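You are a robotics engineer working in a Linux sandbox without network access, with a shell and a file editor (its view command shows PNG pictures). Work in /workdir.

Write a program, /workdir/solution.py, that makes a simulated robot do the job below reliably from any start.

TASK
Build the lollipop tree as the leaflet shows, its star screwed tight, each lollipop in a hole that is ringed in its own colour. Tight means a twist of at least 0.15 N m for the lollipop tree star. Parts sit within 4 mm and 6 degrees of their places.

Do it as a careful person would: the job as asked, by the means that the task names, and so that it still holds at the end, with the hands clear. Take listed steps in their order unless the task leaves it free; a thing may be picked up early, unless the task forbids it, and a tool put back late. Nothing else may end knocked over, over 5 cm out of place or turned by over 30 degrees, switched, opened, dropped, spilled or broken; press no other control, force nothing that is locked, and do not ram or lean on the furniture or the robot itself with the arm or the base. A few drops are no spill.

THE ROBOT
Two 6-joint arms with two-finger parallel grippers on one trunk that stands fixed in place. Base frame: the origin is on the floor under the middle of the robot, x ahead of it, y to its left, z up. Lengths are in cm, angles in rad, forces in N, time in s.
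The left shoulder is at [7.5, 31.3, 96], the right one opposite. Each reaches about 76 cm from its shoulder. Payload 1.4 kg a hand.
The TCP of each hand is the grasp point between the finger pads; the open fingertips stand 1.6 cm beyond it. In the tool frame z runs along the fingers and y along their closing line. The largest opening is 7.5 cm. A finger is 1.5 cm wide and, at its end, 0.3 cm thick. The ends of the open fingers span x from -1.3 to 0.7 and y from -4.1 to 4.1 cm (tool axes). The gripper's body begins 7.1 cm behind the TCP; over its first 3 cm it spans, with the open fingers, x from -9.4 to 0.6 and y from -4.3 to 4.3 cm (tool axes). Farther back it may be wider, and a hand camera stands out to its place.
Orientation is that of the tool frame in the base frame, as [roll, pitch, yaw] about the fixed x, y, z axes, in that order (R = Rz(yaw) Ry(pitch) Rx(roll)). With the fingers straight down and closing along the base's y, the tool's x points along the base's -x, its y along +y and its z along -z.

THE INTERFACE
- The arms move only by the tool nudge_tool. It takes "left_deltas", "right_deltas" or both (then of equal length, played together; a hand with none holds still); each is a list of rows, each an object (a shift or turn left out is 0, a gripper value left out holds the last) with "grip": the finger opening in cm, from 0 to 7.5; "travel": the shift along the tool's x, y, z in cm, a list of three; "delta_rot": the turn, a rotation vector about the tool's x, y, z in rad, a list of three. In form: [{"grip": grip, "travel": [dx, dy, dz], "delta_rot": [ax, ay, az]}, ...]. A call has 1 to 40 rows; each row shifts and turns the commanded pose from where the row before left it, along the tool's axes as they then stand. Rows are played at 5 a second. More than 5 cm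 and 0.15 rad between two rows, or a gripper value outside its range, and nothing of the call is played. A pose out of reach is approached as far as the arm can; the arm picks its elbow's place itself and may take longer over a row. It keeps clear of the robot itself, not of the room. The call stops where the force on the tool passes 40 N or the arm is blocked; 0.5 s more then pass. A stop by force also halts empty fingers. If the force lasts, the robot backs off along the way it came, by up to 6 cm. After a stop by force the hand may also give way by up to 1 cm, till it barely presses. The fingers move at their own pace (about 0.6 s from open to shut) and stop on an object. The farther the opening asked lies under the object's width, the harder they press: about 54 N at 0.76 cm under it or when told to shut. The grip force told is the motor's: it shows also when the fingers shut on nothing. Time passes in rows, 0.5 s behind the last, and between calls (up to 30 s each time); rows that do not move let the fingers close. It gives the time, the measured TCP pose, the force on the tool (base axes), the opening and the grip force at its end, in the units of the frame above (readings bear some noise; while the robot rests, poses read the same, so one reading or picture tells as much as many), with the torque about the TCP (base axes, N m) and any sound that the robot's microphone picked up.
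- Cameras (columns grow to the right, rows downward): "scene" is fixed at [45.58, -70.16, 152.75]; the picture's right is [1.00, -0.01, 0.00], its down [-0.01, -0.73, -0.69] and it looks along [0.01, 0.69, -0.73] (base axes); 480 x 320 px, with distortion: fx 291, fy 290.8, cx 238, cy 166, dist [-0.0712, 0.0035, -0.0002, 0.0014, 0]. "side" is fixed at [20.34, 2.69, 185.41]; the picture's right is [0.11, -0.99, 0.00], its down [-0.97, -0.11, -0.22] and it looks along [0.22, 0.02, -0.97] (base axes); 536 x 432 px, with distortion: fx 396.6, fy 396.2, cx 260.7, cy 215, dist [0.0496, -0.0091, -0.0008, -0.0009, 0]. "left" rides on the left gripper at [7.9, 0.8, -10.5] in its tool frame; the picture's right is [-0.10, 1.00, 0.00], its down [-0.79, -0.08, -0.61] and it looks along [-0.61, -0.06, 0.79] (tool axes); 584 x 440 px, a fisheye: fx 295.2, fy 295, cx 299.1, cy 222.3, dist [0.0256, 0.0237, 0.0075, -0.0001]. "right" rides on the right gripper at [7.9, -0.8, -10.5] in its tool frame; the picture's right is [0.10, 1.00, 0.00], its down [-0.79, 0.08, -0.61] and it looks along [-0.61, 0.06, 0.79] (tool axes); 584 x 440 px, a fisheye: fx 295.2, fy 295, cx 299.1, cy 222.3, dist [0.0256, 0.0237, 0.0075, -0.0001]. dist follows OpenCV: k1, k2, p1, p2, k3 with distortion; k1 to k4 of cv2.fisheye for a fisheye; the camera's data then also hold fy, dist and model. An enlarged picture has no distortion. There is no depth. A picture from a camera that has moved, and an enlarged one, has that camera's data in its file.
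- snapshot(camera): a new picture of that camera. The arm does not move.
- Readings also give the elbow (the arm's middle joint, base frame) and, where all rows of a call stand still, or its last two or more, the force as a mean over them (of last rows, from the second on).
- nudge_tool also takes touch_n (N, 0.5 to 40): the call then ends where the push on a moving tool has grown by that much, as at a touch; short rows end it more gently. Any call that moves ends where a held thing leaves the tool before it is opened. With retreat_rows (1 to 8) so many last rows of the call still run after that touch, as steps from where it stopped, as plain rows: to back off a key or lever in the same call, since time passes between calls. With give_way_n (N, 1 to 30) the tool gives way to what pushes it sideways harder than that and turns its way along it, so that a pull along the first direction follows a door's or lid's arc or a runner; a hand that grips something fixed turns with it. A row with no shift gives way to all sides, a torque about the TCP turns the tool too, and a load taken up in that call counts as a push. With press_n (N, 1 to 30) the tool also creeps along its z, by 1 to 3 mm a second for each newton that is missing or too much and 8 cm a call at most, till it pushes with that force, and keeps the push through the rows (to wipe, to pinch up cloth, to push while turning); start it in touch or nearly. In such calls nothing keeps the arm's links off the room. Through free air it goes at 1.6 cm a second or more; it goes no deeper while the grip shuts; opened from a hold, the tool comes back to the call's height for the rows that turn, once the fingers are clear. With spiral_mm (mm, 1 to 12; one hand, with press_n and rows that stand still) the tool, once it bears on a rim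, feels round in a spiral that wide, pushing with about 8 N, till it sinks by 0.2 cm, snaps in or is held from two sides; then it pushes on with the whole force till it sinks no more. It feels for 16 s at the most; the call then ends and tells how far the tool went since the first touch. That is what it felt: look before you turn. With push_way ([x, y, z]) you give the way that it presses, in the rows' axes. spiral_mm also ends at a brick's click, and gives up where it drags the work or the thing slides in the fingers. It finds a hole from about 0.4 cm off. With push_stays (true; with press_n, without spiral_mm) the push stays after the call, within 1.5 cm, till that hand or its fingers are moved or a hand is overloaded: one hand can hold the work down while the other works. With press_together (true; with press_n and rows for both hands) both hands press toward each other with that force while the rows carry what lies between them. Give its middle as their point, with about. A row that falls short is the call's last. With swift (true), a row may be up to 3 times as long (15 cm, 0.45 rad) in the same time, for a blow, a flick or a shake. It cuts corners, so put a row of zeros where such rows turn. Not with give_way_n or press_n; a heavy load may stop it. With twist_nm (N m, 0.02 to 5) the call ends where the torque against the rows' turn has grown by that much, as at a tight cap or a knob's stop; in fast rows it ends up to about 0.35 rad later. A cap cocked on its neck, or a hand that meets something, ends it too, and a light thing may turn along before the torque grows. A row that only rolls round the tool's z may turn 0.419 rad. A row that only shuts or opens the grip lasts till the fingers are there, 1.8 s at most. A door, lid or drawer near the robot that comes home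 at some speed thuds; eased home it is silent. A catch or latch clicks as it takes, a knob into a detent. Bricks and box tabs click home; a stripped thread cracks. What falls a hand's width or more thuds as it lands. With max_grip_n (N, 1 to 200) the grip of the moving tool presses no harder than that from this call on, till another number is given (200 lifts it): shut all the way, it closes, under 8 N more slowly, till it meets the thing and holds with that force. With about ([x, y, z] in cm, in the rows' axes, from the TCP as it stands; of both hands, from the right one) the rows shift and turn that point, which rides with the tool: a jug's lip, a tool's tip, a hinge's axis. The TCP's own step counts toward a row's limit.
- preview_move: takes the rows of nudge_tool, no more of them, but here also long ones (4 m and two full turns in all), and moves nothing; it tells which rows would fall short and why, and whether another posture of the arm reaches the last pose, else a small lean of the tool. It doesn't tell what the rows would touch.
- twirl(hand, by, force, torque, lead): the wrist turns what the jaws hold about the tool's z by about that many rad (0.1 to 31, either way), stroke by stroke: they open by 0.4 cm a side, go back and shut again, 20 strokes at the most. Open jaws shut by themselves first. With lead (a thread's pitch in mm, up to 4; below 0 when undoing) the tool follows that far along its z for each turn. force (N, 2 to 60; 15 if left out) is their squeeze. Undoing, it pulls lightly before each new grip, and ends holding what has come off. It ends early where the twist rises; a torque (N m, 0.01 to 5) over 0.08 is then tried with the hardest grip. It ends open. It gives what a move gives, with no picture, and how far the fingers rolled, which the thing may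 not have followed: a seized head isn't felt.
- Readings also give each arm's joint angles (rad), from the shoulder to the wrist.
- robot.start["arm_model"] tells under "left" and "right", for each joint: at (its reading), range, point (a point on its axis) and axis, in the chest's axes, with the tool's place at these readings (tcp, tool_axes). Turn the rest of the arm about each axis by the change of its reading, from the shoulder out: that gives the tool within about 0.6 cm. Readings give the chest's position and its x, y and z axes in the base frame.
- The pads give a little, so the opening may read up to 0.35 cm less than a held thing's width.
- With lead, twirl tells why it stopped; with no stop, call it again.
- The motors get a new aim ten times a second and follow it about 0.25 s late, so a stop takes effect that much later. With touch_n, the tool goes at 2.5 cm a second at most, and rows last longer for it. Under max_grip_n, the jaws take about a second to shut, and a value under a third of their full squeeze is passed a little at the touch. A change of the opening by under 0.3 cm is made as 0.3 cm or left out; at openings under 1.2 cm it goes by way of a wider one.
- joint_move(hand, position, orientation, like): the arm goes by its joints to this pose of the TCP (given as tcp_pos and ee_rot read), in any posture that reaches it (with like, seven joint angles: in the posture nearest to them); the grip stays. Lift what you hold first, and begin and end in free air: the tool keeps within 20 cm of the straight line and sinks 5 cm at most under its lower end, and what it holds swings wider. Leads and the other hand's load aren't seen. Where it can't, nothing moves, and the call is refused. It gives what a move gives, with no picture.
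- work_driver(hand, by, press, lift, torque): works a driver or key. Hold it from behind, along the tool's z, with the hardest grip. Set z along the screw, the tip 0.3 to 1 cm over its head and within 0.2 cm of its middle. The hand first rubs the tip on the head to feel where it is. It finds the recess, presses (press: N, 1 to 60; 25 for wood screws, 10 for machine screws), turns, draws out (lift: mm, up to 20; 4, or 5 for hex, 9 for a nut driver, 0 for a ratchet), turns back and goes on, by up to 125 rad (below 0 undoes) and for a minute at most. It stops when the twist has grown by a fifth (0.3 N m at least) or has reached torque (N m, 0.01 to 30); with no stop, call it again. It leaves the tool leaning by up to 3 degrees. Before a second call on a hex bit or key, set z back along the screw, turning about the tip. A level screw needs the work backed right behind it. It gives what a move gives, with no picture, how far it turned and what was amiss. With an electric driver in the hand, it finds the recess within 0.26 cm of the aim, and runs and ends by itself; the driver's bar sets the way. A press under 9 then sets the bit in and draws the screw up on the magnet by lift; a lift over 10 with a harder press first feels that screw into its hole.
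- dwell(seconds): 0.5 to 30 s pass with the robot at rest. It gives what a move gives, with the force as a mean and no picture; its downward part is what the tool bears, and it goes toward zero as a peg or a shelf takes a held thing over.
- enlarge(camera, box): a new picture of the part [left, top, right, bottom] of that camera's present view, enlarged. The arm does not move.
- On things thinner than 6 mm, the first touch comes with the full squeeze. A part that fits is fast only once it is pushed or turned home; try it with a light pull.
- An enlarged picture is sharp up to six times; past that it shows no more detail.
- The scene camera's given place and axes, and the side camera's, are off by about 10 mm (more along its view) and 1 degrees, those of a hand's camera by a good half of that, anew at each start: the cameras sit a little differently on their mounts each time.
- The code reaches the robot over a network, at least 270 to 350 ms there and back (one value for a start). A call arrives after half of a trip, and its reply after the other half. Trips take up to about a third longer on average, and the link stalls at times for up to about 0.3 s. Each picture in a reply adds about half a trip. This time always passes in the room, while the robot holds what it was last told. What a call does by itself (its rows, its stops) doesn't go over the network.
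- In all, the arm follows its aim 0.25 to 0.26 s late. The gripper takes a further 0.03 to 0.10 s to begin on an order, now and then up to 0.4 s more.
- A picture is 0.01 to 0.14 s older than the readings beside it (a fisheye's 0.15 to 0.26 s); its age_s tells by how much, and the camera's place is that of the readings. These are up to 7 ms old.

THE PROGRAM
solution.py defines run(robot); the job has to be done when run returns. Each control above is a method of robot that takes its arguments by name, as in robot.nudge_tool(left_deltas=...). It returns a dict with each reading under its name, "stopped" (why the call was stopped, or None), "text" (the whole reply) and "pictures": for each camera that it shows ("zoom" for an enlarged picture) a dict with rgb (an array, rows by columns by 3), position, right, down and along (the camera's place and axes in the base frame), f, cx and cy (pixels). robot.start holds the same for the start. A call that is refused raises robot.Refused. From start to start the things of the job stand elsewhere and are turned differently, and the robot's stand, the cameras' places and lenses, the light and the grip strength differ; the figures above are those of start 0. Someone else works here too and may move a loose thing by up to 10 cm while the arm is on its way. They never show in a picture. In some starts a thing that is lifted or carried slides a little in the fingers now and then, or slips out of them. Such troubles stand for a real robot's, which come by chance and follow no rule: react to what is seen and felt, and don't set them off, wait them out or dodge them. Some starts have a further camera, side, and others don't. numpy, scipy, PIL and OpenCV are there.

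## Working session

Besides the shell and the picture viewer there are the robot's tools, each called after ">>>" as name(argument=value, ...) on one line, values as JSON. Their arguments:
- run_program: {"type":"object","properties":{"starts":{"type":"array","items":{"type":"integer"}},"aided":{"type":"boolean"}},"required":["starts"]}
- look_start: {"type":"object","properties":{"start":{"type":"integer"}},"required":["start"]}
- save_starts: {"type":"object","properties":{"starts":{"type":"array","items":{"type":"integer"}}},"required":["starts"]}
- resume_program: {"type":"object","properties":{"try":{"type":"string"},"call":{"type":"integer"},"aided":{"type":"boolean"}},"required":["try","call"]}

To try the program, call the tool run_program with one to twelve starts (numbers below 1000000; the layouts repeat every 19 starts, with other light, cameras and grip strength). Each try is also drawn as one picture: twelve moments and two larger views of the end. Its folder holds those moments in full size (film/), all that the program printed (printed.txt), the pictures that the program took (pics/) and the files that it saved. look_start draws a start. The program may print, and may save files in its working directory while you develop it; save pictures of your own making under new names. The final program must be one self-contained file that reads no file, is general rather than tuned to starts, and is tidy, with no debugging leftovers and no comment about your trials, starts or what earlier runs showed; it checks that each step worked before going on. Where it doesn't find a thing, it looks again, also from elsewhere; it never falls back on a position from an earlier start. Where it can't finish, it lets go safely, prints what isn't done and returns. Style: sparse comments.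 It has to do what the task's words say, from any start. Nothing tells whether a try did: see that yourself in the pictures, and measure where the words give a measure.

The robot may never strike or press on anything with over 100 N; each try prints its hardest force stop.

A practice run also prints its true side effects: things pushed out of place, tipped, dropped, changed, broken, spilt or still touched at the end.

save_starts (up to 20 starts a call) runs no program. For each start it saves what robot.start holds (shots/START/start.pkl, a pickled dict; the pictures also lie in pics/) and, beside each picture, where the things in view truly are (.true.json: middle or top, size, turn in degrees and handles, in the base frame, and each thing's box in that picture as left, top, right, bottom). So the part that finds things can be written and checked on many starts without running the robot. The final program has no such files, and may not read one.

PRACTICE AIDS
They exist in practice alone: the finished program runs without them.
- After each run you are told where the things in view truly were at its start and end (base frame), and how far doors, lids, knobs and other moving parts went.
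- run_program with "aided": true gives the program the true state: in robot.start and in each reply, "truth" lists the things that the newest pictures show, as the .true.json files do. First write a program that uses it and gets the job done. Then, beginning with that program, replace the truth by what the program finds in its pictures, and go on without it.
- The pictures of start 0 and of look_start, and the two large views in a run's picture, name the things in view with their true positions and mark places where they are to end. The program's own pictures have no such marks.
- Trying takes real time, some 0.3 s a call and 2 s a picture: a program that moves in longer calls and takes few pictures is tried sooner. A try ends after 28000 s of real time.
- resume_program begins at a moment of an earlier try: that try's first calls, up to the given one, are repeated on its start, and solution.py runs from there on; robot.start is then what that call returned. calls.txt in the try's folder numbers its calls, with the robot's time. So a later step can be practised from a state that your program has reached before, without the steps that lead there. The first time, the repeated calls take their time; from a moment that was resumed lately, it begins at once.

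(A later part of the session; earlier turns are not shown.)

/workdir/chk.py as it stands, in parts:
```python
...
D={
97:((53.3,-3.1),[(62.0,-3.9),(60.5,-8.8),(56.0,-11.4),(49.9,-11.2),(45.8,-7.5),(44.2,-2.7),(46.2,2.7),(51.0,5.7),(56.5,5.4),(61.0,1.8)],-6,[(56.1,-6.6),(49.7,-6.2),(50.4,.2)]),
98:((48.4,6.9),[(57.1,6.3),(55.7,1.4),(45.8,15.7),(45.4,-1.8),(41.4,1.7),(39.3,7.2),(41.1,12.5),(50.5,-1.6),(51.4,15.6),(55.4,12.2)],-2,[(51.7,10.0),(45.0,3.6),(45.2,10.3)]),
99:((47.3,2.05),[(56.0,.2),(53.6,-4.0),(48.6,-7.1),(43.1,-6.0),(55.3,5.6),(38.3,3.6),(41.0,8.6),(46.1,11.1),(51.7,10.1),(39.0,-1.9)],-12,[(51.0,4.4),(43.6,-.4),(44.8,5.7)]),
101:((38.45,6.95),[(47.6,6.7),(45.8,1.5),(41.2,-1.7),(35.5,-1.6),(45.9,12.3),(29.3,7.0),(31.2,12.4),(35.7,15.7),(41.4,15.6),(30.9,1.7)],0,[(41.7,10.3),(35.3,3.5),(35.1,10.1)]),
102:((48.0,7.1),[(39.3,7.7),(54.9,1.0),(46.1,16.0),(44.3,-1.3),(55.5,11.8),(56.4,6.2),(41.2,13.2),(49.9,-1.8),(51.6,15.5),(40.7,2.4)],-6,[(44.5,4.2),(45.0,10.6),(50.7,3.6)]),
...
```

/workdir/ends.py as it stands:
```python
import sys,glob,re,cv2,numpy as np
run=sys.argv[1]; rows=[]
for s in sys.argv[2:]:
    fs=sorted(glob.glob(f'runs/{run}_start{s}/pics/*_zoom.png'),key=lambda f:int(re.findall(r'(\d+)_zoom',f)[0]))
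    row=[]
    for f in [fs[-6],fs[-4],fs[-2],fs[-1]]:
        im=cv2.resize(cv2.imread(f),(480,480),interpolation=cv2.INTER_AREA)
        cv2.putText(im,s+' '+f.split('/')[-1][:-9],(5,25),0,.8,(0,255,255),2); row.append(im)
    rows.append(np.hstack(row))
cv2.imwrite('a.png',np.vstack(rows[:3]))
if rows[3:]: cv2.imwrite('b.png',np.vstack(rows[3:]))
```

```bash
cd /workdir; cat >> chk.py <<'E'
print()
for s,(c,b,y,p) in D.items():
    c=complex(*c); b=np.array([complex(*x) for x in b])-c
    def res(yaw):
        h=8.8*np.exp(1j*np.radians(yaw+np.arange(10)*36)); k=np.abs(b[:,None]-h).argmin(1); o=np.argsort(k)
        return ((b-h[k])/(h[k]/8.8))[o]*10
    yaw=min(np.arange(y-3,y+3,.05),key=lambda a:np.abs(res(a)).max())
    r=res(yaw); print(s,'minimax yaw',round(yaw,2),'max',np.abs(r).max().round(1),'\n  radial',r.real.round(1),'\n  tangential',r.imag.round(1))
E
python chk.py | tail -16; sed -n 1,140p dev/p8b.py
```

```text
97 minimax yaw -3.05 max 4.7 
  radial [-0.7  3.3  2.8  3.   3.7  3.1 -1.1 -0.2 -0.8  3.8] 
  tangential [-3.4 -0.8  0.7 -0.5 -0.3  0.8 -3.9 -2.6  4.7  1.1]
98 minimax yaw -1.5 max 4.1 
  radial [-0.9 -0.3  4.   3.8  4.   3.  -0.9  4.  -0.5  3.4] 
  tangential [-3.7  4.   0.8 -0.1  0.  -0.6  3.2  0.8 -4.   0.8]
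99 minimax yaw -9.9 max 4.4 
  radial [ 0.9 -0.5  3.7  3.3  2.9  3.3  3.9  2.8  4.4 -0.7] 
  tangential [-3.3 -3.3 -1.2 -0.9 -0.3  0.2 -1.   0.6 -0.   3.1]
101 minimax yaw -1.15 max 4.0 
  radial [3.5 3.7 3.4 3.7 2.7 3.5 4.  2.4 2.8 3.5] 
  tangential [-0.7  1.3  0.5  1.   0.3  1.3 -0.1  0.2  1.2  0.9]
102 minimax yaw -5.5 max 4.1 
  radial [-3.5  0.5  3.4  3.   3.3 -0.8 -1.2  3.8  3.   4.1] 
  tangential [-0.9  2.4  0.5 -0.7 -0.6  2.4  3.4 -0.4 -0.7  0. ]


# ---------------------------------------------------------------- the lollipops

LEANING = 0.07
FULL = 0.42
DEPTH = {False: 1.6, True: 1.48}
FROM_ABOVE = np.array([grasp.finish for grasp in GRASPS['lollipop']])


def pushers():
    """Ways to push a ball along z: their bother, the hand's opening, and the tool's poses around the ball's middle."""
    def around(point, way, rolls):
        return turn(Z, rolls) @ inv(frame(point, way, np.cross(Y, way) + 1e-3 * X))

    for edge, way in ([0, 0, 1.6], Z), ([0.6, 0, 1.6], unit([1, 0, 1.5])), ([0.6, 0, 1.6], unit([1.5, 0, 1])), ([0.62, 0, 0.9], X):
        yield 0, 1.7, around(edge + 1.05 * way, way, np.add.outer([0, PI], [-0.35, -0.17, 0, 0.17, 0.35]).ravel())
        yield 4, 0, around(edge + BALL * way, way, np.arange(36) * PI / 18)
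    for side, width, slope in itertools.product((1, -1), (3.5, 4.6), (0, 0.3, 0.55)):
        yield 3 + 4 * slope, width, turn(Y, -slope) @ around([-0.2, side * (BALL - width / 2), 0.9], side * Y, np.arange(36) * PI / 18)


class Planter(Turner):
    """A loose stick leans in its hole: within bounds along or across the tree's rim, too far between these ways."""

    def standing(self, thing, mouth, view=None, arm=None):
        """The frame of a hole and a lollipop's pose in it, as a view or an arm's camera shows them; or None."""
        upper = mouth[2] > 0
        view = view or self.tree_view(arm, thing, mouth, upper, 13)
        tree, certain = self.tree_in(view, mouth, upper, 2)
        hole = frame(at(tree @ radial(mouth)), axis(self.base), axis(tree @ radial(mouth), 0))
        guesses = np.array([at(inv(hole) @ thing.T) * [1, 1, 0]] if thing.holder else [0 * Z, *circle(4, 0.7)])
        doubt = 0.2 if thing.holder else 0.5
        T, quality = locate([view], thing, hole @ pose(guesses + (TIP - DEPTH[upper]) * Z), [doubt, doubt, 0.03] + [1e-3] * 3, pose())
        ball = at(inv(hole) @ T)
        LOG('   ball', ball, 'from', at(inv(hole) @ thing.T), 'q', quality); SHOT(view, 'ball', (thing.pieces, T), (self.marks(upper), tree))  #D
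        if certain > 0.2 and quality > 0.42 and norm(ball[:2]) < 1.3 and unit(at(view.T) - at(T))[2] > 0.25:
            return hole, frame(ball, ball + 0.9 * Z)
        return None

    def release(self, joint, mouth):
        """Lets go of a lollipop so that it leans squarely, or on the tier ready for a push, and measures how it stands."""
        arm, thing, upper = joint.arm, joint.thing, mouth[2] > 0
        if seen := self.standing(thing, mouth, arm=arm):
            thing.T = seen[0] @ seen[1]
            arm.hold = inv(thing.T) @ arm.T
            joint.face(seen[0])
        ways = circle(4, 1.3 if upper else 1, 0, upper * PI / 4)
        sides = ways @ (inv(joint.mouth) @ joint.hole)[:3, :3].T
        bottom, tilts, spares = -DEPTH[upper] * Z, LEANING * np.cross(Z, sides), (1.6, 1.2, 0.8)
        tools = np.array([joint.tool(bottom, tilt) for tilt in tilts])
        stages = lambda spare: [(0 * Z, back, arm.width + spare) for back in (0, 1.5, 3, 5)]
        cost = np.array([self.trial(arm, tools, stages(spare), [thing], 0.2) - spare for spare in spares])
        cost += self.random.uniform(0, 0.5, 4)
        cost += [min(self.best_push(thing, joint.hole, -0.6 * way)[0], 9) for way in ways] if upper else [0, 0.6, 0.4, 0.6]
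        n, k = np.unravel_index(cost.argmin(), cost.shape)
        joint.trace([bottom + 0.1 * Z] * 2 + [bottom + 0.08 * sides[k] + (0.05 if upper else 0.15) * joint.down] * 2, tilts[k])
        LOG('   release', k, spares[n], cost[n], 'closing', axis(inv(joint.hole) @ arm.T, 1), 'ball', at(inv(joint.hole) @ thing.T), 'axis', np.degrees(axis(inv(joint.hole) @ thing.T)[:2]))  #D
        self.let_go(arm, spares[n])
        seen = self.standing(thing, mouth, arm=arm)
        if not seen and not self.spot(arm, thing, [], 2):
            raise Lost(thing)
        thing.T = self.base @ radial(mouth) @ (seen[1] if seen else pose((TIP - SUNK['lollipop']) * Z))
        LOG('   LEAN', thing.name, seen and at(seen[1]), 'truth', TRUTH(arm.robot, thing), arm.robot.clock)  #D

    def remedies(self, slot, upright=False):
        """The axes of its hole along which a push would bring a lollipop nearer to leaning squarely, or to standing upright."""
        lean = np.abs(self.lean(slot.thing, slot.mouth))
        full = [way for way in (X, Y) if lean @ way > FULL]
        if upright:
            return full + [X + Y] * (len(full) == 2)
        return [X + Y - way for way in full if lean @ (X + Y - way) > slot.tolerance]

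    def set_again(self, thing, mouth):
        """Takes hold of a lollipop in its hole and lets it go anew."""
        before, thing.failures = at(thing.T), []
        self.pick(thing, dict.fromkeys(self.arms, FROM_ABOVE))
        arm = thing.holder
        self.release(Joint(arm, pose(at(thing.T) - before) @ self.base @ radial(mouth)), mouth)

    def best_push(self, thing, hole, stroke):
        """Cost, arm, opening and the tool's pose for touching a lollipop's ball to push it by a stroke in its hole's frame."""
        options, way = [], hole[:3, :3] @ unit(stroke)
        for arm, (bother, width, poses) in itertools.product(self.arms, pushers()):
            if width != 1.7 and np.abs(stroke[:2]).min() > 0.3:
                continue
            T = frame(at(thing.T), way, Z) @ poses
            cost = np.maximum(self.trial(arm, T, [(-0.4 * way, back, width) for back in (0, 1.5, 3, 5)], []),
                              self.trial(arm, T, [(norm(stroke) * way, back, width + (width == 1.7)) for back in (0, 2)], [thing]))
            cost += bother + sum(8 * np.exp(-(norm(T - F).sum(-1) / 2) ** 2) for F in thing.failures) + 6 * (width == 1.7) * axis(T, 1)[:, 2] ** 2
            alive = cost < NEVER
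            if alive.any():
                E = T[alive] @ arm.eye
                marks = carry(hole, [*circle(4, 1.0), 6 * Z])
                shown = arm.lens.sample(unhidden(arm.lens), arm.lens.pixel(carry(inv(E), marks))).mean(1)
                rays = unit(at(thing.T) - at(E))
                cost[alive] += 8 * (1 - shown) + 6 * self.blindness(at(E), marks, thing) + 3 * (rays @ way) ** 2 + 6 * (1 + rays[:, 2]) ** 2
                cost[alive] += 0.2 * np.abs(arm.ik(T[alive]) - arm.q).max(1)
                options.append((cost.min(), arm, width, T[cost.argmin()]))
        return min(options, key=lambda option: option[0], default=(NEVER, None, None, None))

    def push(self, thing, mouth, choices, past):
        """Pushes a standing lollipop's ball along one of a choice of axes, from the side on which it leans to just past the middle."""
        hole, lean = self.base @ radial(mouth), self.lean(thing, mouth)
        options = []
        for axes in choices:
            goal = np.where(axes, -past, np.where(np.abs(lean) > FULL, 0.65, past)) * np.sign(lean)
            cost, *rest = self.best_push(thing, hole, (goal - lean) * axes)
            options.append((cost - 4 * sum(axes), *rest, goal, unit(-np.sign(lean) * axes)))
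        cost, arm, width, T, goal, way = min(options, key=lambda option: option[0])
        ahead = hole[:3, :3] @ way
        LOG('push', mouth, 'from', lean, 'to', goal, cost, arm and (arm.name, width, axis(T), ahead @ T[:3, :3]), self.arms[0].robot.clock)  #D
        if cost > (12 if mouth[2] else 6):
            raise Trouble(f'the {thing.name} cannot be pushed')
        self.park(self.other(arm))
        thing.failures.append(T)
        self.go(arm, arm.ik(pose(-0.4 * ahead) @ T @ pose(-4 * Z)), width)
        touch, seen = carry(inv(T), [at(thing.T)])[0], self.gauge(arm, thing, mouth)
        if not seen or norm(self.lean(thing, mouth) - lean) > 0.35:
            return
        hole, lean, target = seen[0], self.lean(thing, mouth), goal + at(seen[1]) * Z
        start = pose(carry(hole, [target + ((lean - goal) @ way - 0.4) * way])[0] - carry(T, [touch])[0]) @ T
        lacking = lambda: target - carry(inv(hole) @ arm.T, [touch])[0]
        across = lambda miss: np.clip(0.6 * (miss - (miss @ way) * way), -0.2, 0.2)
        nudge = lambda shift, speed: arm.slide(pose(hole[:3, :3] @ shift) @ arm.fk(arm.aim), speed)
        arm.slide(arm.bias @ start, 4)
        arm.settle(start, touch, 0.2, 1)
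        for _ in range(7):
            if lacking() @ way > 0.5:
                nudge(across(lacking()) + min(lacking() @ way - 0.35, 0.28) * way, 0.8)
                LOG('      run-up', lacking())  #D
        for _ in range(6):
            left = goal - self.lean(thing, mouth) if self.gauge(arm, thing, mouth) else 0 * Z
            LOG('   pushed', self.lean(thing, mouth), 'hand', carry(inv(hole) @ arm.T, [touch])[0], TRUTH(arm.robot, thing))  #D
            if left @ way < 0.06:
                break
            nudge(across(left * (width == 1.7) + lacking() * Z) * (left @ way > 0.25) + min(0.6 * left @ way, 0.2) * way, 0.3)
        if width == 1.7:
            arm.grip(2.7)
            self.gauge(arm, thing, mouth); LOG('   opened', self.lean(thing, mouth), TRUTH(arm.robot, thing))  #D
```

>>> run_program(starts=[103,112,113,95,110])

```text
start 103: the program ran to its end; ended at 2597 s after 1676 calls; force stops 0; side effects: none; picture: runs/069_start103/film.png
truly, at the start (base frame, cm): lollipop tree trunk middle [36.4, 22.4, 82.9], turned 42.0 degrees; lollipop tree upper tier middle [27.5, 33.0, 76.4], turned -90.0 degrees; lollipop tree bead middle [32.3, -38.0, 76.2], turned 16.0 degrees; red ball lollipop middle [38.2, 39.7, 76.2], turned 160.0 degrees; orange ball lollipop middle [48.2, -40.6, 75.3], turned -38.0 degrees; green ball lollipop middle [39.4, -28.6, 79.3], turned -90.0 degrees; blue ball lollipop middle [21.3, 23.4, 76.2], turned 167.0 degrees; purple ball lollipop middle [40.0, -39.3, 76.2], turned 138.0 degrees; red ball lollipop middle [45.5, 8.8, 78.0], turned -161.0 degrees; orange ball lollipop middle [39.2, 46.2, 75.3], turned 134.0 degrees; green ball lollipop middle [46.6, -34.4, 79.3], turned -90.0 degrees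; blue ball lollipop middle [46.7, 42.2, 76.2], turned -112.0 degrees; purple ball lollipop middle [37.6, 33.1, 76.2], turned 160.0 degrees; pink ball lollipop middle [39.6, -16.5, 79.3], turned -90.0 degrees; pink ball lollipop middle [29.5, 43.7, 75.3], turned 175.0 degrees; pink ball lollipop middle [46.4, -16.4, 79.3], turned -90.0 degrees
truly, at the end (base frame, cm): lollipop tree trunk middle [38.5, 2.0, 83.6], turned 0.0 degrees; lollipop tree upper tier middle [38.5, 2.0, 86.5], turned 179.0 degrees; lollipop tree bead middle [38.5, 2.0, 89.4], turned 20.0 degrees; red ball lollipop middle [29.7, 1.7, 80.0], turned -99.0 degrees; orange ball lollipop middle [45.8, -3.6, 80.0], turned -151.0 degrees; green ball lollipop middle [40.8, -6.4, 80.0], turned -50.0 degrees; blue ball lollipop middle [41.4, 10.7, 80.0], turned 1.0 degrees; purple ball lollipop middle [45.5, 7.4, 80.0], turned 173.0 degrees; red ball lollipop middle [46.9, 1.9, 80.0], turned -23.0 degrees; orange ball lollipop middle [31.1, 7.5, 80.0], turned -104.0 degrees; green ball lollipop middle [35.6, 10.7, 80.0], turned -58.0 degrees; blue ball lollipop middle [35.8, -6.7, 80.0], turned -115.0 degrees; purple ball lollipop middle [31.0, -3.3, 80.0], turned 148.0 degrees; pink ball lollipop middle [41.8, 5.0, 89.7], turned -108.0 degrees; pink ball lollipop middle [35.0, -1.1, 89.7], turned 42.0 degrees; pink ball lollipop middle [35.3, 5.1, 89.7], turned -70.0 degrees
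Setback: the bead got lost
Setback: the red lollipop cannot be pushed
Setback: the red lollipop cannot be pushed
The lollipop tree is built.

start 112: the program ran to its end; ended at 2881 s after 1923 calls; force stops 0; side effects: none; picture: runs/069_start112/film.png
truly, at the start (base frame, cm): lollipop tree trunk middle [33.0, 25.0, 83.0], turned -90.0 degrees; lollipop tree upper tier middle [30.2, 39.4, 76.4], turned -97.0 degrees; lollipop tree bead middle [33.0, -11.0, 76.2], turned -90.0 degrees; red ball lollipop middle [49.6, 43.8, 76.2], turned 177.0 degrees; orange ball lollipop middle [51.6, -17.4, 79.3], turned -90.0 degrees; green ball lollipop middle [59.3, -38.3, 72.5], turned -27.0 degrees; blue ball lollipop middle [37.5, 28.5, 76.2], turned 178.0 degrees; purple ball lollipop middle [44.1, -31.4, 76.2], turned 163.0 degrees; red ball lollipop middle [56.4, 34.2, 76.2], turned -169.0 degrees; orange ball lollipop middle [41.0, 43.4, 76.2], turned 109.0 degrees; green ball lollipop middle [51.6, -29.4, 79.3], turned -90.0 degrees; blue ball lollipop middle [47.4, 38.6, 76.2], turned -168.0 degrees; purple ball lollipop middle [48.2, 51.5, 75.3], turned 110.0 degrees; pink ball lollipop middle [44.6, -11.5, 79.3], turned -90.0 degrees; pink ball lollipop middle [40.1, 51.1, 75.3], turned 139.0 degrees; pink ball lollipop middle [51.4, -11.4, 79.3], turned -90.0 degrees
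truly, at the end (base frame, cm): lollipop tree trunk middle [43.2, 7.0, 83.6], turned -91.0 degrees; lollipop tree upper tier middle [43.3, 6.9, 86.5], turned 177.0 degrees; lollipop tree bead middle [43.3, 6.9, 89.4], turned -46.0 degrees; red ball lollipop middle [34.4, 7.3, 80.0], turned 63.0 degrees; orange ball lollipop middle [50.6, 1.4, 80.0], turned -59.0 degrees; green ball lollipop middle [40.2, 15.1, 80.0], turned 175.0 degrees; blue ball lollipop middle [45.6, 15.3, 80.0], turned 48.0 degrees; purple ball lollipop middle [50.6, 11.8, 80.0], turned -66.0 degrees; red ball lollipop middle [52.4, 6.8, 80.0], turned -23.0 degrees; orange ball lollipop middle [35.9, 12.4, 80.0], turned 30.0 degrees; green ball lollipop middle [45.7, -1.1, 80.0], turned -50.0 degrees; blue ball lollipop middle [40.2, -1.3, 80.0], turned -33.0 degrees; purple ball lollipop middle [35.9, 1.5, 80.0], turned 155.0 degrees; pink ball lollipop middle [46.6, 10.0, 89.7], turned -106.0 degrees; pink ball lollipop middle [39.6, 3.8, 89.7], turned 138.0 degrees; pink ball lollipop middle [40.2, 10.3, 89.7], turned -71.0 degrees
Setback: the orange lollipop cannot be pushed
Setback: the red lollipop cannot be pushed
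Setback: the orange lollipop cannot be pushed
Setback: the orange lollipop cannot be pushed
Setback: the orange lollipop cannot be pushed
Setback: the orange lollipop cannot be pushed
The lollipop tree is built.

start 113: the program ran to its end; ended at 2626 s after 1645 calls; force stops 0; side effects: none; picture: runs/069_start113/film.png
truly, at the start (base frame, cm): lollipop tree trunk middle [57.0, 25.8, 82.0], turned -115.0 degrees; lollipop tree upper tier middle [31.1, 47.3, 76.4], turned -23.0 degrees; lollipop tree bead middle [42.6, -33.4, 76.2], turned 2.0 degrees; red ball lollipop middle [42.6, 51.5, 75.3], turned -38.0 degrees; orange ball lollipop middle [51.6, -17.4, 79.3], turned -90.0 degrees; green ball lollipop middle [44.4, -23.6, 79.3], turned -90.0 degrees; blue ball lollipop middle [24.8, 26.1, 76.2], turned -173.0 degrees; purple ball lollipop middle [51.8, -32.8, 76.2], turned -47.0 degrees; red ball lollipop middle [41.6, 25.7, 76.2], turned -15.0 degrees; orange ball lollipop middle [52.9, 48.8, 76.2], turned 52.0 degrees; green ball lollipop middle [35.1, -32.0, 76.2], turned 103.0 degrees; blue ball lollipop middle [51.6, 31.4, 79.3], turned -90.0 degrees; purple ball lollipop middle [48.9, 36.7, 76.2], turned -166.0 degrees; pink ball lollipop middle [44.6, -11.5, 79.3], turned -90.0 degrees; pink ball lollipop middle [39.9, 35.8, 76.2], turned -158.0 degrees; pink ball lollipop middle [51.4, -11.4, 79.3], turned -90.0 degrees
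truly, at the end (base frame, cm): lollipop tree trunk middle [43.6, 7.2, 83.6], turned -177.0 degrees; lollipop tree upper tier middle [43.7, 7.1, 86.5], turned -88.0 degrees; lollipop tree bead middle [43.7, 7.1, 89.4], turned 54.0 degrees; red ball lollipop middle [34.5, 7.1, 80.0], turned -141.0 degrees; orange ball lollipop middle [50.9, 2.3, 80.0], turned -14.0 degrees; green ball lollipop middle [46.0, -1.3, 80.0], turned -61.0 degrees; blue ball lollipop middle [40.8, -1.5, 80.0], turned 118.0 degrees; purple ball lollipop middle [51.1, 12.4, 80.0], turned -150.0 degrees; red ball lollipop middle [52.4, 6.8, 80.0], turned 162.0 degrees; orange ball lollipop middle [36.8, 12.1, 80.0], turned -59.0 degrees; green ball lollipop middle [41.0, 15.2, 80.0], turned -176.0 degrees; blue ball lollipop middle [46.2, 15.2, 80.0], turned -131.0 degrees; purple ball lollipop middle [36.2, 1.8, 80.0], turned -14.0 degrees; pink ball lollipop middle [46.7, 10.3, 89.7], turned -97.0 degrees; pink ball lollipop middle [40.6, 3.9, 89.7], turned -69.0 degrees; pink ball lollipop middle [40.2, 10.1, 89.7], turned -66.0 degrees
Setback: the purple lollipop cannot be pushed
Setback: the red lollipop cannot be pushed
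Setback: the red lollipop was missed
Setback: the purple lollipop cannot be pushed
Setback: the red lollipop cannot be pushed
The lollipop tree is built.

start 95: the program ran to its end; ended at 2613 s after 1667 calls; force stops 0; side effects: none; picture: runs/069_start95/film.png
truly, at the start (base frame, cm): lollipop tree trunk middle [42.8, 32.2, 76.4], turned 150.0 degrees; lollipop tree upper tier middle [34.3, 33.2, 76.4], turned 86.0 degrees; lollipop tree bead middle [38.0, -16.0, 76.2], turned -90.0 degrees; red ball lollipop middle [63.5, 37.2, 74.9], turned -156.0 degrees; orange ball lollipop middle [56.6, -22.4, 79.3], turned -90.0 degrees; green ball lollipop middle [49.4, -28.6, 79.3], turned -90.0 degrees; blue ball lollipop middle [59.6, 40.2, 76.2], turned -177.0 degrees; purple ball lollipop middle [50.2, -39.2, 76.2], turned -132.0 degrees; red ball lollipop middle [62.1, 28.8, 75.4], turned -58.0 degrees; orange ball lollipop middle [37.2, 43.0, 76.2], turned 106.0 degrees; green ball lollipop middle [43.1, -38.3, 76.2], turned -127.0 degrees; blue ball lollipop middle [53.5, 26.2, 76.2], turned -160.0 degrees; purple ball lollipop middle [44.5, 45.8, 76.2], turned 45.0 degrees; pink ball lollipop middle [49.6, -16.5, 79.3], turned -90.0 degrees; pink ball lollipop middle [54.8, 44.8, 75.3], turned 132.0 degrees; pink ball lollipop middle [56.4, -16.4, 79.3], turned -90.0 degrees
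truly, at the end (base frame, cm): lollipop tree trunk middle [48.1, 2.4, 83.6], turned -100.0 degrees; lollipop tree upper tier middle [48.0, 2.4, 86.5], turned -12.0 degrees; lollipop tree bead middle [48.0, 2.4, 89.4], turned -52.0 degrees; red ball lollipop middle [39.0, 3.8, 80.0], turned 1.0 degrees; orange ball lollipop middle [54.6, -4.0, 80.0], turned -62.0 degrees; green ball lollipop middle [49.5, -6.7, 80.0], turned -61.0 degrees; blue ball lollipop middle [52.2, 10.5, 80.0], turned -157.0 degrees; purple ball lollipop middle [55.9, 6.1, 80.0], turned -109.0 degrees; red ball lollipop middle [57.1, 1.1, 80.0], turned -18.0 degrees; orange ball lollipop middle [41.6, 8.8, 80.0], turned -134.0 degrees; green ball lollipop middle [46.6, 11.4, 80.0], turned -62.0 degrees; blue ball lollipop middle [44.0, -5.8, 80.0], turned -110.0 degrees; purple ball lollipop middle [39.9, -1.8, 80.0], turned 14.0 degrees; pink ball lollipop middle [51.8, 4.7, 89.7], turned -114.0 degrees; pink ball lollipop middle [44.1, -0.3, 89.7], turned 156.0 degrees; pink ball lollipop middle [45.6, 6.4, 89.7], turned -79.0 degrees
Setback: the purple lollipop cannot be pushed
Setback: the blue lollipop got lost
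Setback: the pink lollipop got lost
The lollipop tree is built.

start 110: the program ran to its end; ended at 2812 s after 1877 calls; force stops 0; side effects: none; picture: runs/069_start110/film.png
truly, at the start (base frame, cm): lollipop tree trunk middle [46.5, 29.1, 76.3], turned -179.0 degrees; lollipop tree upper tier middle [37.5, 33.0, 76.4], turned -90.0 degrees; lollipop tree bead middle [38.0, -16.0, 76.2], turned -90.0 degrees; red ball lollipop middle [50.9, 41.6, 76.2], turned 3.0 degrees; orange ball lollipop middle [56.6, -22.4, 79.3], turned -90.0 degrees; green ball lollipop middle [46.4, -39.9, 76.2], turned -163.0 degrees; blue ball lollipop middle [69.1, 21.2, 75.3], turned 0.0 degrees; purple ball lollipop middle [56.6, -28.4, 79.3], turned -90.0 degrees; red ball lollipop middle [28.0, 22.4, 76.2], turned 156.0 degrees; orange ball lollipop middle [45.5, 44.1, 75.3], turned 172.0 degrees; green ball lollipop middle [57.7, -40.5, 76.2], turned 141.0 degrees; blue ball lollipop middle [56.6, 26.4, 79.3], turned -90.0 degrees; purple ball lollipop middle [39.1, 43.5, 76.2], turned -104.0 degrees; pink ball lollipop middle [49.6, -16.5, 79.3], turned -90.0 degrees; pink ball lollipop middle [51.9, 31.5, 76.2], turned 15.0 degrees; pink ball lollipop middle [56.4, -16.4, 79.3], turned -90.0 degrees
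truly, at the end (base frame, cm): lollipop tree trunk middle [48.6, 2.1, 83.6], turned -90.0 degrees; lollipop tree upper tier middle [48.5, 2.1, 86.5], turned 179.0 degrees; lollipop tree bead middle [48.6, 2.1, 89.4], turned -62.0 degrees; red ball lollipop middle [39.4, 1.9, 80.0], turned 144.0 degrees; orange ball lollipop middle [55.5, -3.2, 80.0], turned -37.0 degrees; green ball lollipop middle [51.1, -6.4, 80.0], turned -114.0 degrees; blue ball lollipop middle [45.6, -6.3, 80.0], turned -74.0 degrees; purple ball lollipop middle [41.3, -3.5, 80.0], turned -54.0 degrees; red ball lollipop middle [57.2, 2.6, 80.0], turned 68.0 degrees; orange ball lollipop middle [41.1, 6.9, 80.0], turned -154.0 degrees; green ball lollipop middle [45.3, 10.2, 80.0], turned -4.0 degrees; blue ball lollipop middle [51.2, 10.8, 80.0], turned -126.0 degrees; purple ball lollipop middle [55.3, 7.5, 80.0], turned 73.0 degrees; pink ball lollipop middle [51.8, 5.4, 89.7], turned -67.0 degrees; pink ball lollipop middle [45.2, -0.9, 89.7], turned -37.0 degrees; pink ball lollipop middle [51.6, -1.2, 89.7], turned -76.0 degrees
The lollipop tree is built.
```

```bash
cd /workdir; md5sum solution.py final_v2.py runs/069_start110/solution.py; python ends.py 069 103 112 113 95 110; cat > more.txt <<'E'
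{103:((38.5,2.0),[(29.7,1.7),(45.8,-3.6),(40.8,-6.4),(41.4,10.7),(45.5,7.4),(46.9,1.9),(31.1,7.5),(35.6,10.7),(35.8,-6.7),(31.0,-3.3)],-1,[(41.8,5.0),(35.0,-1.1),(35.3,5.1)]),
112:((43.25,6.95),[(34.4,7.3),(50.6,1.4),(40.2,15.1),(45.6,15.3),(50.6,11.8),(52.4,6.8),(35.9,12.4),(45.7,-1.1),(40.2,-1.3),(35.9,1.5)],-2,[(46.6,10.0),(39.6,3.8),(40.2,10.3)]),
113:((43.65,7.15),[(34.5,7.1),(50.9,2.3),(46.0,-1.3),(40.8,-1.5),(51.1,12.4),(52.4,6.8),(36.8,12.1),(41.0,15.2),(46.2,15.2),(36.2,1.8)],2,[(46.7,10.3),(40.6,3.9),(40.2,10.1)]),
95:((48.05,2.4),[(39.0,3.8),(54.6,-4.0),(49.5,-6.7),(52.2,10.5),(55.9,6.1),(57.1,1.1),(41.6,8.8),(46.6,11.4),(44.0,-5.8),(39.9,-1.8)],-11,[(51.8,4.7),(44.1,-0.3),(45.6,6.4)]),
110:((48.55,2.1),[(39.4,1.9),(55.5,-3.2),(51.1,-6.4),(45.6,-6.3),(41.3,-3.5),(57.2,2.6),(41.1,6.9),(45.3,10.2),(51.2,10.8),(55.3,7.5)],0,[(51.8,5.4),(45.2,-0.9),(51.6,-1.2)])}
E
python chk.py
```

```text
c0da9f140acaef2242db188d49c21ffc  solution.py
c0da9f140acaef2242db188d49c21ffc  final_v2.py
c0da9f140acaef2242db188d49c21ffc  runs/069_start110/solution.py
97 yaw -4.1 base [1.  1.9 2.5 3.2 3.4 3.6 3.9 4.  4.7 6.3] pink [1.2 2.1 2.7]
98 yaw -1.5 base [3.1 3.3 3.5 3.8 3.8 4.  4.  4.  4.1 4.1] pink [0.7 1.7 0.7]
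99 yaw -10.1 base [2.9 2.9 3.1 3.1 3.3 3.4 3.5 3.8 4.  4.4] pink [2.2 1.7 2.1]
101 yaw -0.6 base [2.5 2.7 2.8 3.4 3.5 3.5 3.7 3.7 3.8 4.1] pink [1.  2.2 1.4]
102 yaw -5.9 base [3.  3.  3.1 3.1 3.4 3.5 3.6 3.8 4.2 4.2] pink [0.8 1.3 2.1]
103 yaw -0.6 base [3.3 3.5 3.7 3.8 3.8 3.9 4.  4.  4.2 4.2] pink [2.  2.1 2.1]
112 yaw -0.1 base [3.4 3.4 3.6 3.6 3.8 3.8 3.8 4.1 4.1 4.4] pink [0.9 2.9 0.9]
113 yaw 0.0 base [3.1 3.3 3.4 3.5 3.5 3.5 3.5 3.6 3.8 3.8] pink [2.3 1.4 2.1]
95 yaw -9.1 base [2.8 2.9 3.  3.2 3.6 3.7 3.7 3.7 3.8 4.2] pink [2.8 1.9 2.2]
110 yaw 1.0 base [2.9 3.  3.5 3.5 3.6 3.6 3.8 3.8 3.8 4.4] pink [0.5 2.7 2.1]

97 minimax yaw -3.05 max 4.7 
  radial [-0.7  3.3  2.8  3.   3.7  3.1 -1.1 -0.2 -0.8  3.8] 
  tangential [-3.4 -0.8  0.7 -0.5 -0.3  0.8 -3.9 -2.6  4.7  1.1]
98 minimax yaw -1.5 max 4.1 
  radial [-0.9 -0.3  4.   3.8  4.   3.  -0.9  4.  -0.5  3.4] 
  tangential [-3.7  4.   0.8 -0.1  0.  -0.6  3.2  0.8 -4.   0.8]
99 minimax yaw -9.9 max 4.4 
  radial [ 0.9 -0.5  3.7  3.3  2.9  3.3  3.9  2.8  4.4 -0.7] 
  tangential [-3.3 -3.3 -1.2 -0.9 -0.3  0.2 -1.   0.6 -0.   3.1]
101 minimax yaw -1.15 max 4.0 
  radial [3.5 3.7 3.4 3.7 2.7 3.5 4.  2.4 2.8 3.5] 
  tangential [-0.7  1.3  0.5  1.   0.3  1.3 -0.1  0.2  1.2  0.9]
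102 minimax yaw -5.5 max 4.1 
  radial [-3.5  0.5  3.4  3.   3.3 -0.8 -1.2  3.8  3.   4.1] 
  tangential [-0.9  2.4  0.5 -0.7 -0.6  2.4  3.4 -0.4 -0.7  0. ]
103 minimax yaw -0.7 max 4.2 
  radial [-4.   0.3  3.7  3.7  4.2 -0.   3.8  3.1 -1.   4. ] 
  tangential [ 0.   3.6  0.4  1.8  0.1  4.1 -0.1  2.3 -3.  -1.3]
112 minimax yaw -0.2 max 4.3 
  radial [ 3.5 -0.  -1.3 -1.1  3.5  0.5  3.5 -0.1 -3.9  4.1] 
  tangential [-1.2 -3.7  3.8  4.1 -0.6 -3.2  1.2 -3.2 -1.3 -1.4]
113 minimax yaw -0.15 max 3.7 
  radial [-0.5  3.1 -3.6 -3.3 -3.5  3.5  3.7  3.1 -0.4 -0.8] 
  tangential [-3.3 -1.1  0.8  0.5  0.4  0.7 -0.3 -0.1 -3.5  3.6]
95 minimax yaw -8.95 max 4.1 
  radial [ 3.4 -1.3  3.   3.2  2.9  3.6  3.7  3.5  4.1  3.6] 
  tangential [ 1.2 -2.7 -0.3  0.2  0.3  0.2  0.3  1.1  0.   1. ]
110 minimax yaw 1.2 max 4.1 
  radial [-1.4 -1.6  2.9 -0.8  0.6  3.5  3.6  0.9  0.7 -0.7] 
  tangential [ 3.2  2.2 -0.2  4.1  3.1  0.1  0.8 -4.  -3.9 -3.9]
```

View /workdir/a.png

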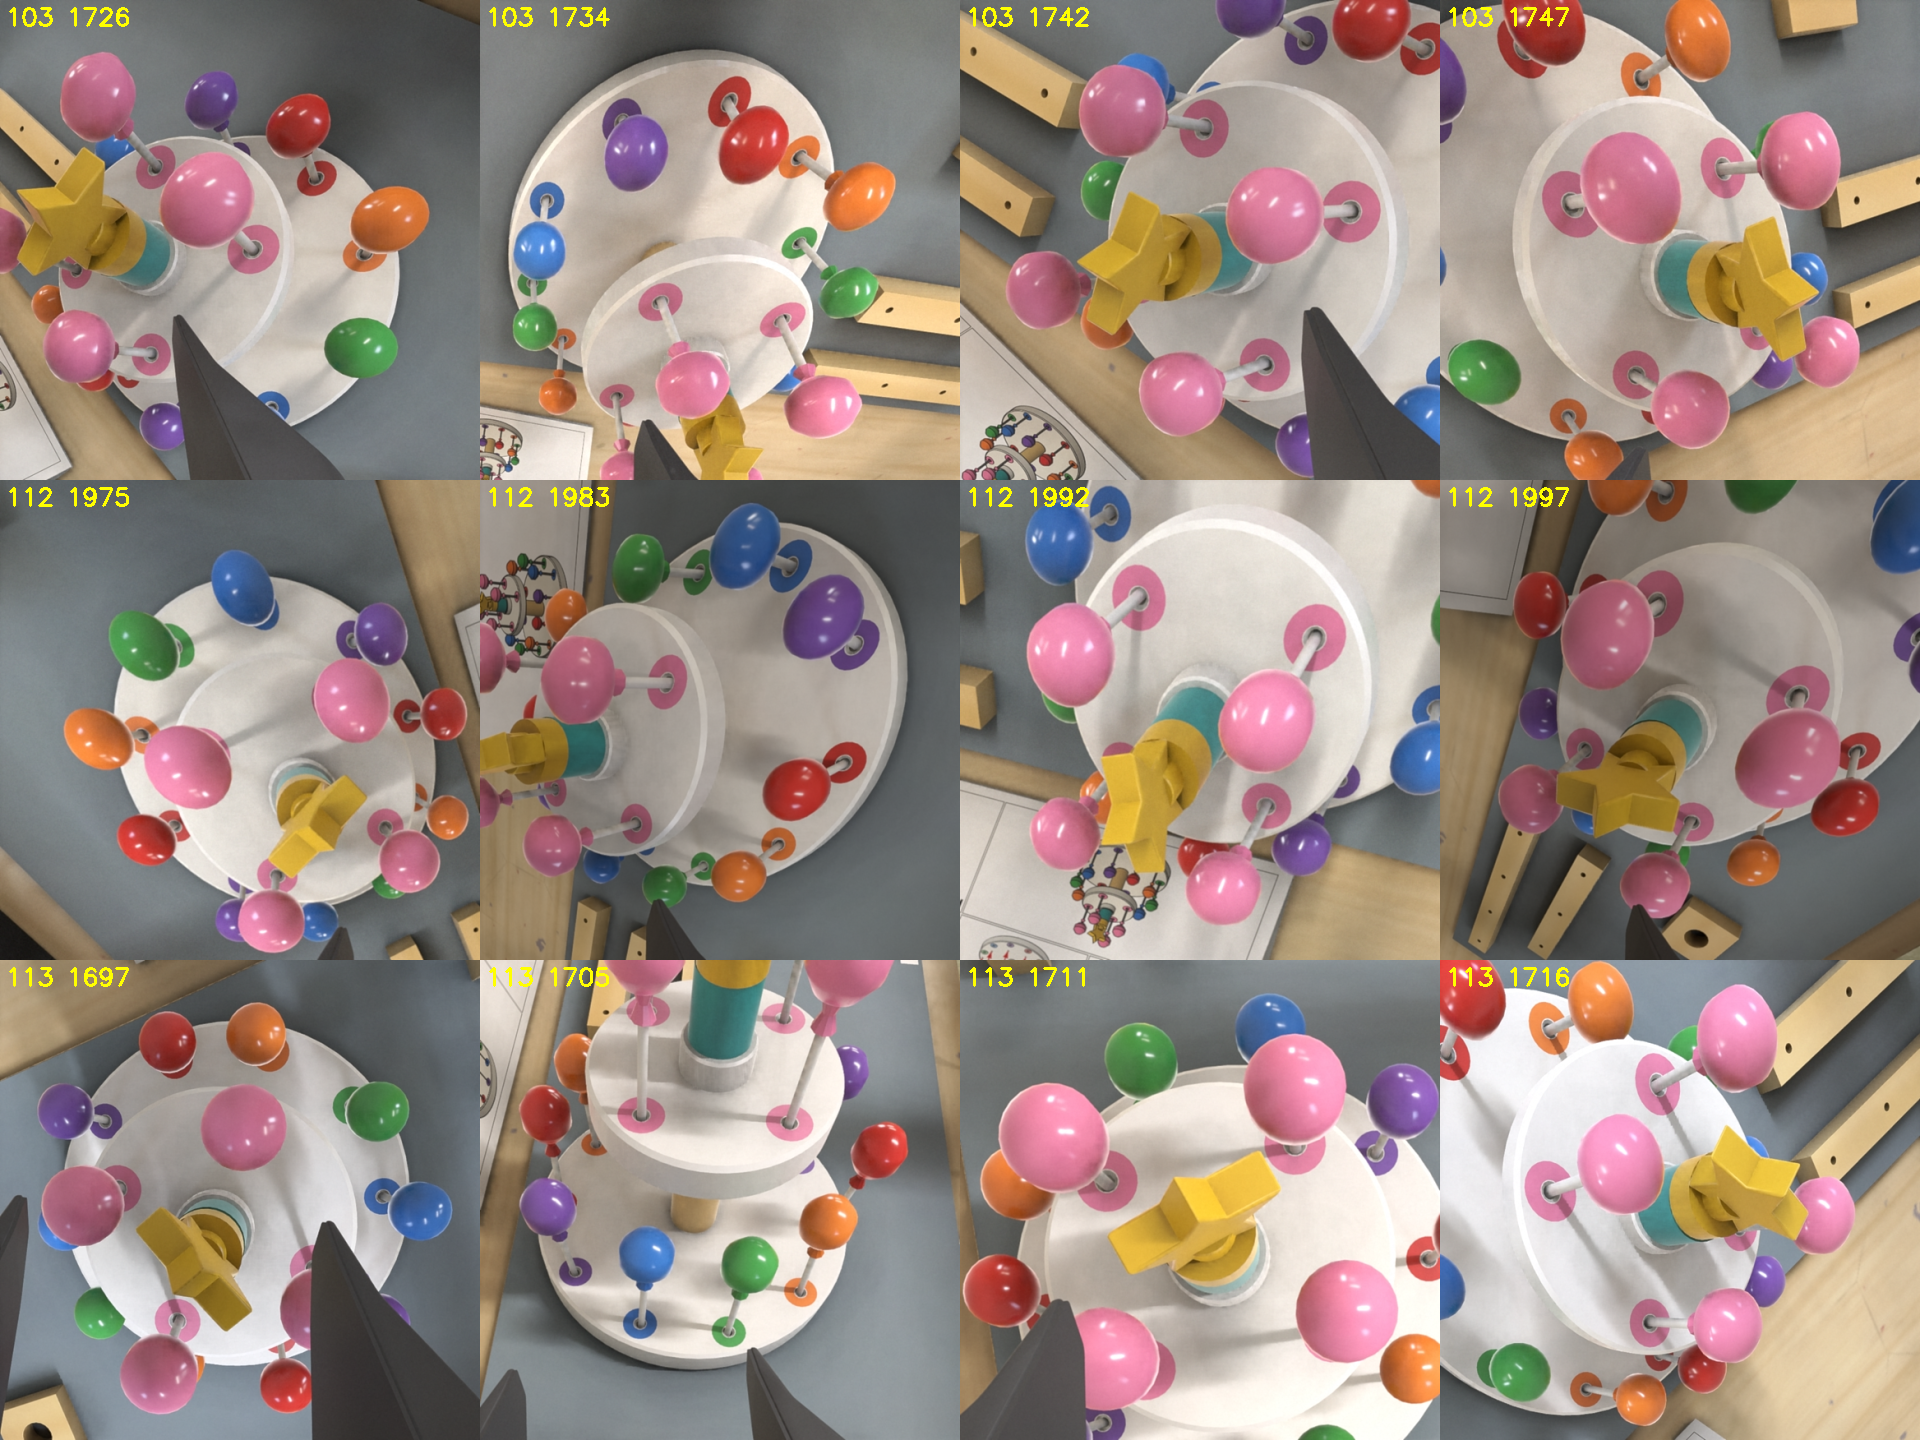

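View /workdir/b.png

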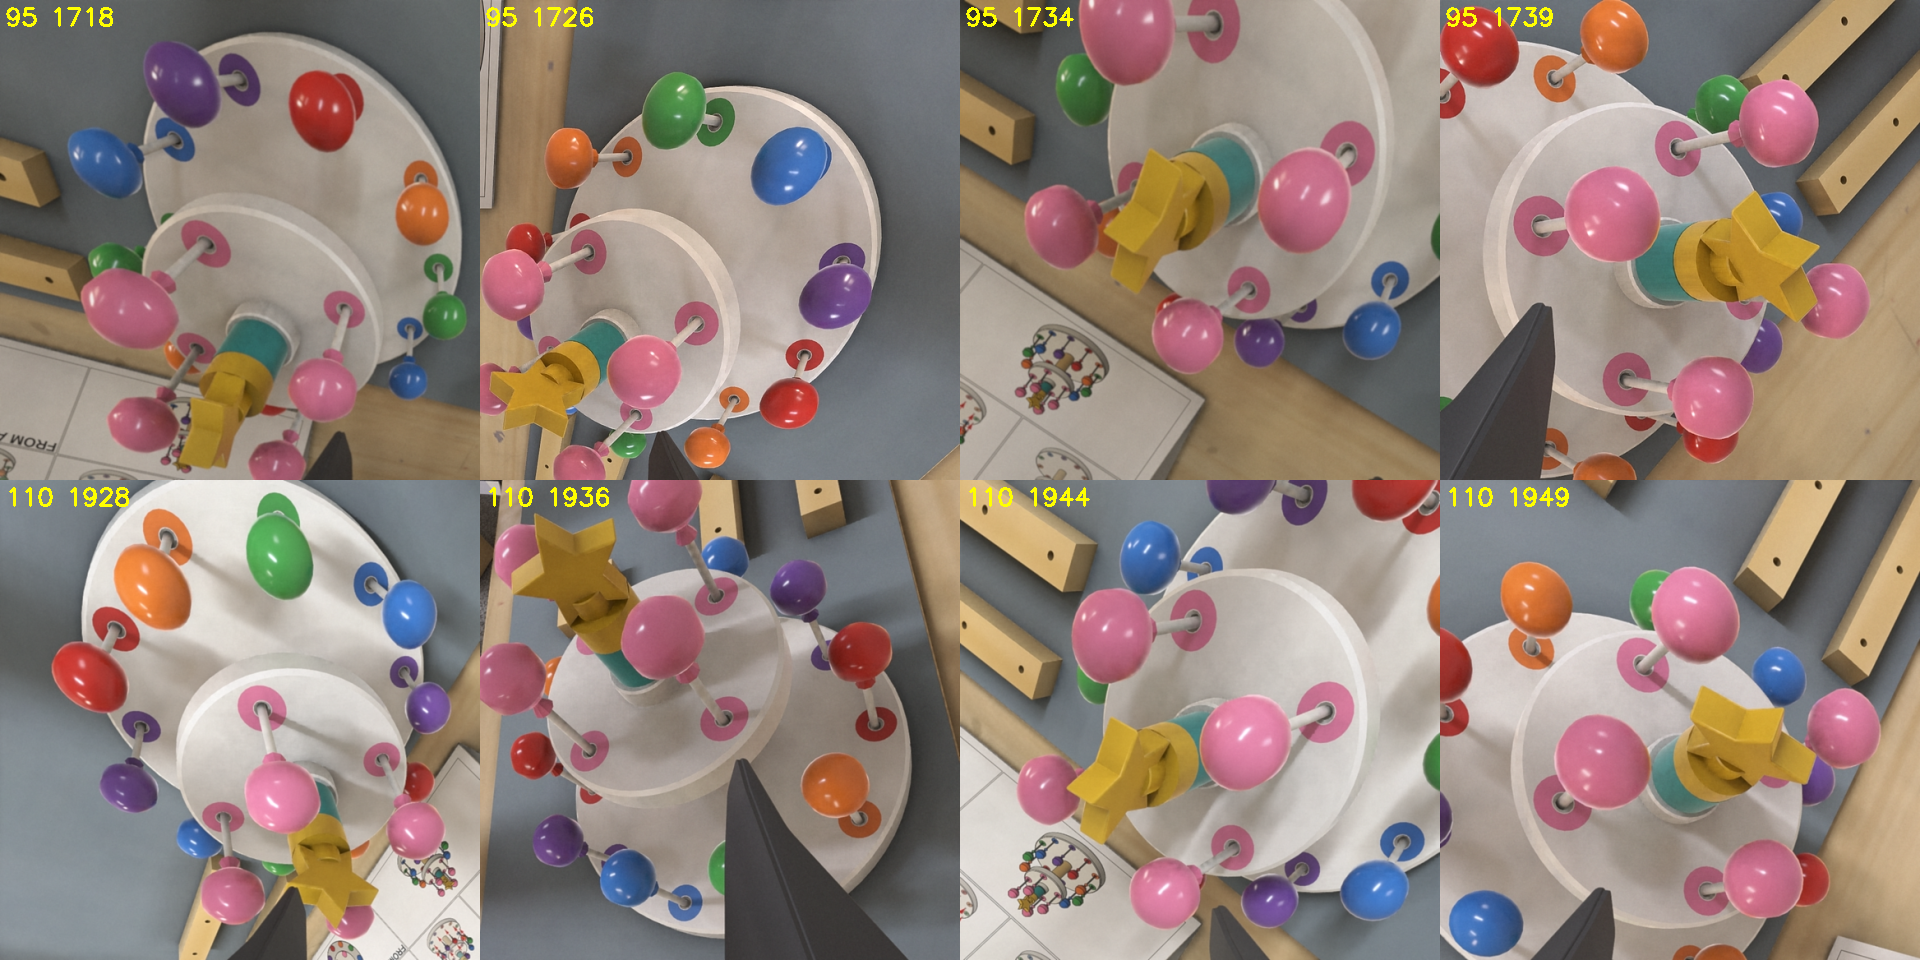

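```bash
cd /workdir; head -c 900 runs/069_start95/calls.txt; echo; for d in runs/068_* runs/069_*; do echo $d lost $(grep -c "got lost" $d/printed.txt) missed $(grep -c "missed" $d/printed.txt) thud $(grep -ci "thud" $d/calls.txt) stop $(grep -ci "stop\|left the\|slip" $d/calls.txt); done; cat >> chk.py <<'E'
main=[];cross=[]
for s,(c,b,y,p) in D.items():
    c=complex(*c); b=np.array([complex(*x) for x in b])-c
    yaw=min(np.arange(y-3,y+3,.05),key=lambda a:np.abs(res(a)).max()); r=res(yaw)
    a=np.sort(np.abs(np.c_[r.real,r.imag]),1); main+=list(a[:,1]); cross+=list(a[:,0])
main,cross=np.array(main),np.array(cross); tot=np.hypot(main,cross)
print('mean',tot.mean().round(2),'sd',tot.std().round(2),'over 4:',(tot>4.05).sum(),'of',len(tot),'| rounding alone sd',round(np.sqrt(1/12+1/24),2))
E
python chk.py | tail -1; grep -n "^ *#" solution.py | grep -v -- "-----" | cut -c1-170; grep -nE "open\(|pickle|truth|^import|^from" solution.py
```

```text
1 0.2 s preview_move
2 2.3 s nudge_tool
3 2.7 s preview_move
4 4.8 s nudge_tool
5 5.2 s preview_move
6 8.8 s nudge_tool
7 9.2 s snapshot
8 9.8 s preview_move
9 11.8 s nudge_tool
10 12.1 s snapshot
11 12.8 s preview_move
12 15.3 s nudge_tool
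13 15.6 s snapshot
14 16.2 s preview_move
15 18.3 s nudge_tool
16 18.7 s snapshot
17 19.3 s preview_move
18 22.0 s nudge_tool
19 22.4 s snapshot
20 23.0 s preview_move
21 26.6 s nudge_tool
22 27.0 s snapshot
23 27.6 s preview_move
24 29.5 s nudge_tool
25 29.9 s snapshot
26 30.6 s preview_move
27 33.4 s nudge_tool
28 33.8 s snapshot
29 34.4 s preview_move
30 36.4 s nudge_tool
31 36.9 s snapshot
32 37.4 s preview_move
33 40.1 s nudge_tool
34 40.5 s snapshot
35 41.1 s preview_move
36 47.0 s nudge_tool
37 47.5 s preview_move
38 50.2 s nudge_tool
39 50.6 s snapshot
40 51.2 s preview_move
41 53.3 s nudge_tool
42 53.7 s snapshot
43 54.3 s preview_move
44 57.
runs/068_start101 lost 0 missed 0 thud 0 stop 0
runs/068_start102 lost 1 missed 0 thud 0 stop 0
runs/068_start97 lost 1 missed 0 thud 0 stop 0
runs/068_start98 lost 1 missed 0 thud 0 stop 0
runs/068_start99 lost 0 missed 0 thud 0 stop 0
runs/069_start103 lost 1 missed 0 thud 0 stop 0
runs/069_start110 lost 0 missed 0 thud 0 stop 0
runs/069_start112 lost 0 missed 0 thud 0 stop 0
runs/069_start113 lost 0 missed 1 thud 0 stop 0
runs/069_start95 lost 2 missed 0 thud 0 stop 0
mean 3.56 sd 0.46 over 4: 16 of 100 | rounding alone sd 0.35
1781:        # A hand's own camera looks along a stick that it holds, and may have the ball behind the fingers.
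1820:            # A finger has landed on something.
1851:        # The shoulder, which yields most, goes first, or the other joints would run ahead and wedge the stick.
1933:        # A lollipop rolls round its tip, so that has to be well away from the table's edges.
2126:            # The white tip shows best against the far side of the coloured ring.
2227:            # A stop takes the twist off, and it needs a step or two to build up again.
2234:            # The trunk has been turned to the end of its play in the base; this eases it back to the middle.
2463:            # On the tier even a square lean is close to the limit, so those are set upright while there is time.
2473:            # A push away from the trunk is apt to shake the tree, so those come before the others on the tier.
2516:                # A hole at the back is hard to get at between filled ones: it comes first, and is straightened at once.
2582:        # What has fallen onto the base comes first, before it is fenced in.
2:import contextlib
3:import functools
4:import itertools
6:import cv2
7:import numpy as np
8:from scipy import ndimage
9:from scipy.optimize import least_squares
10:from scipy.spatial.distance import cdist
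11:from scipy.spatial.transform import Rotation
```

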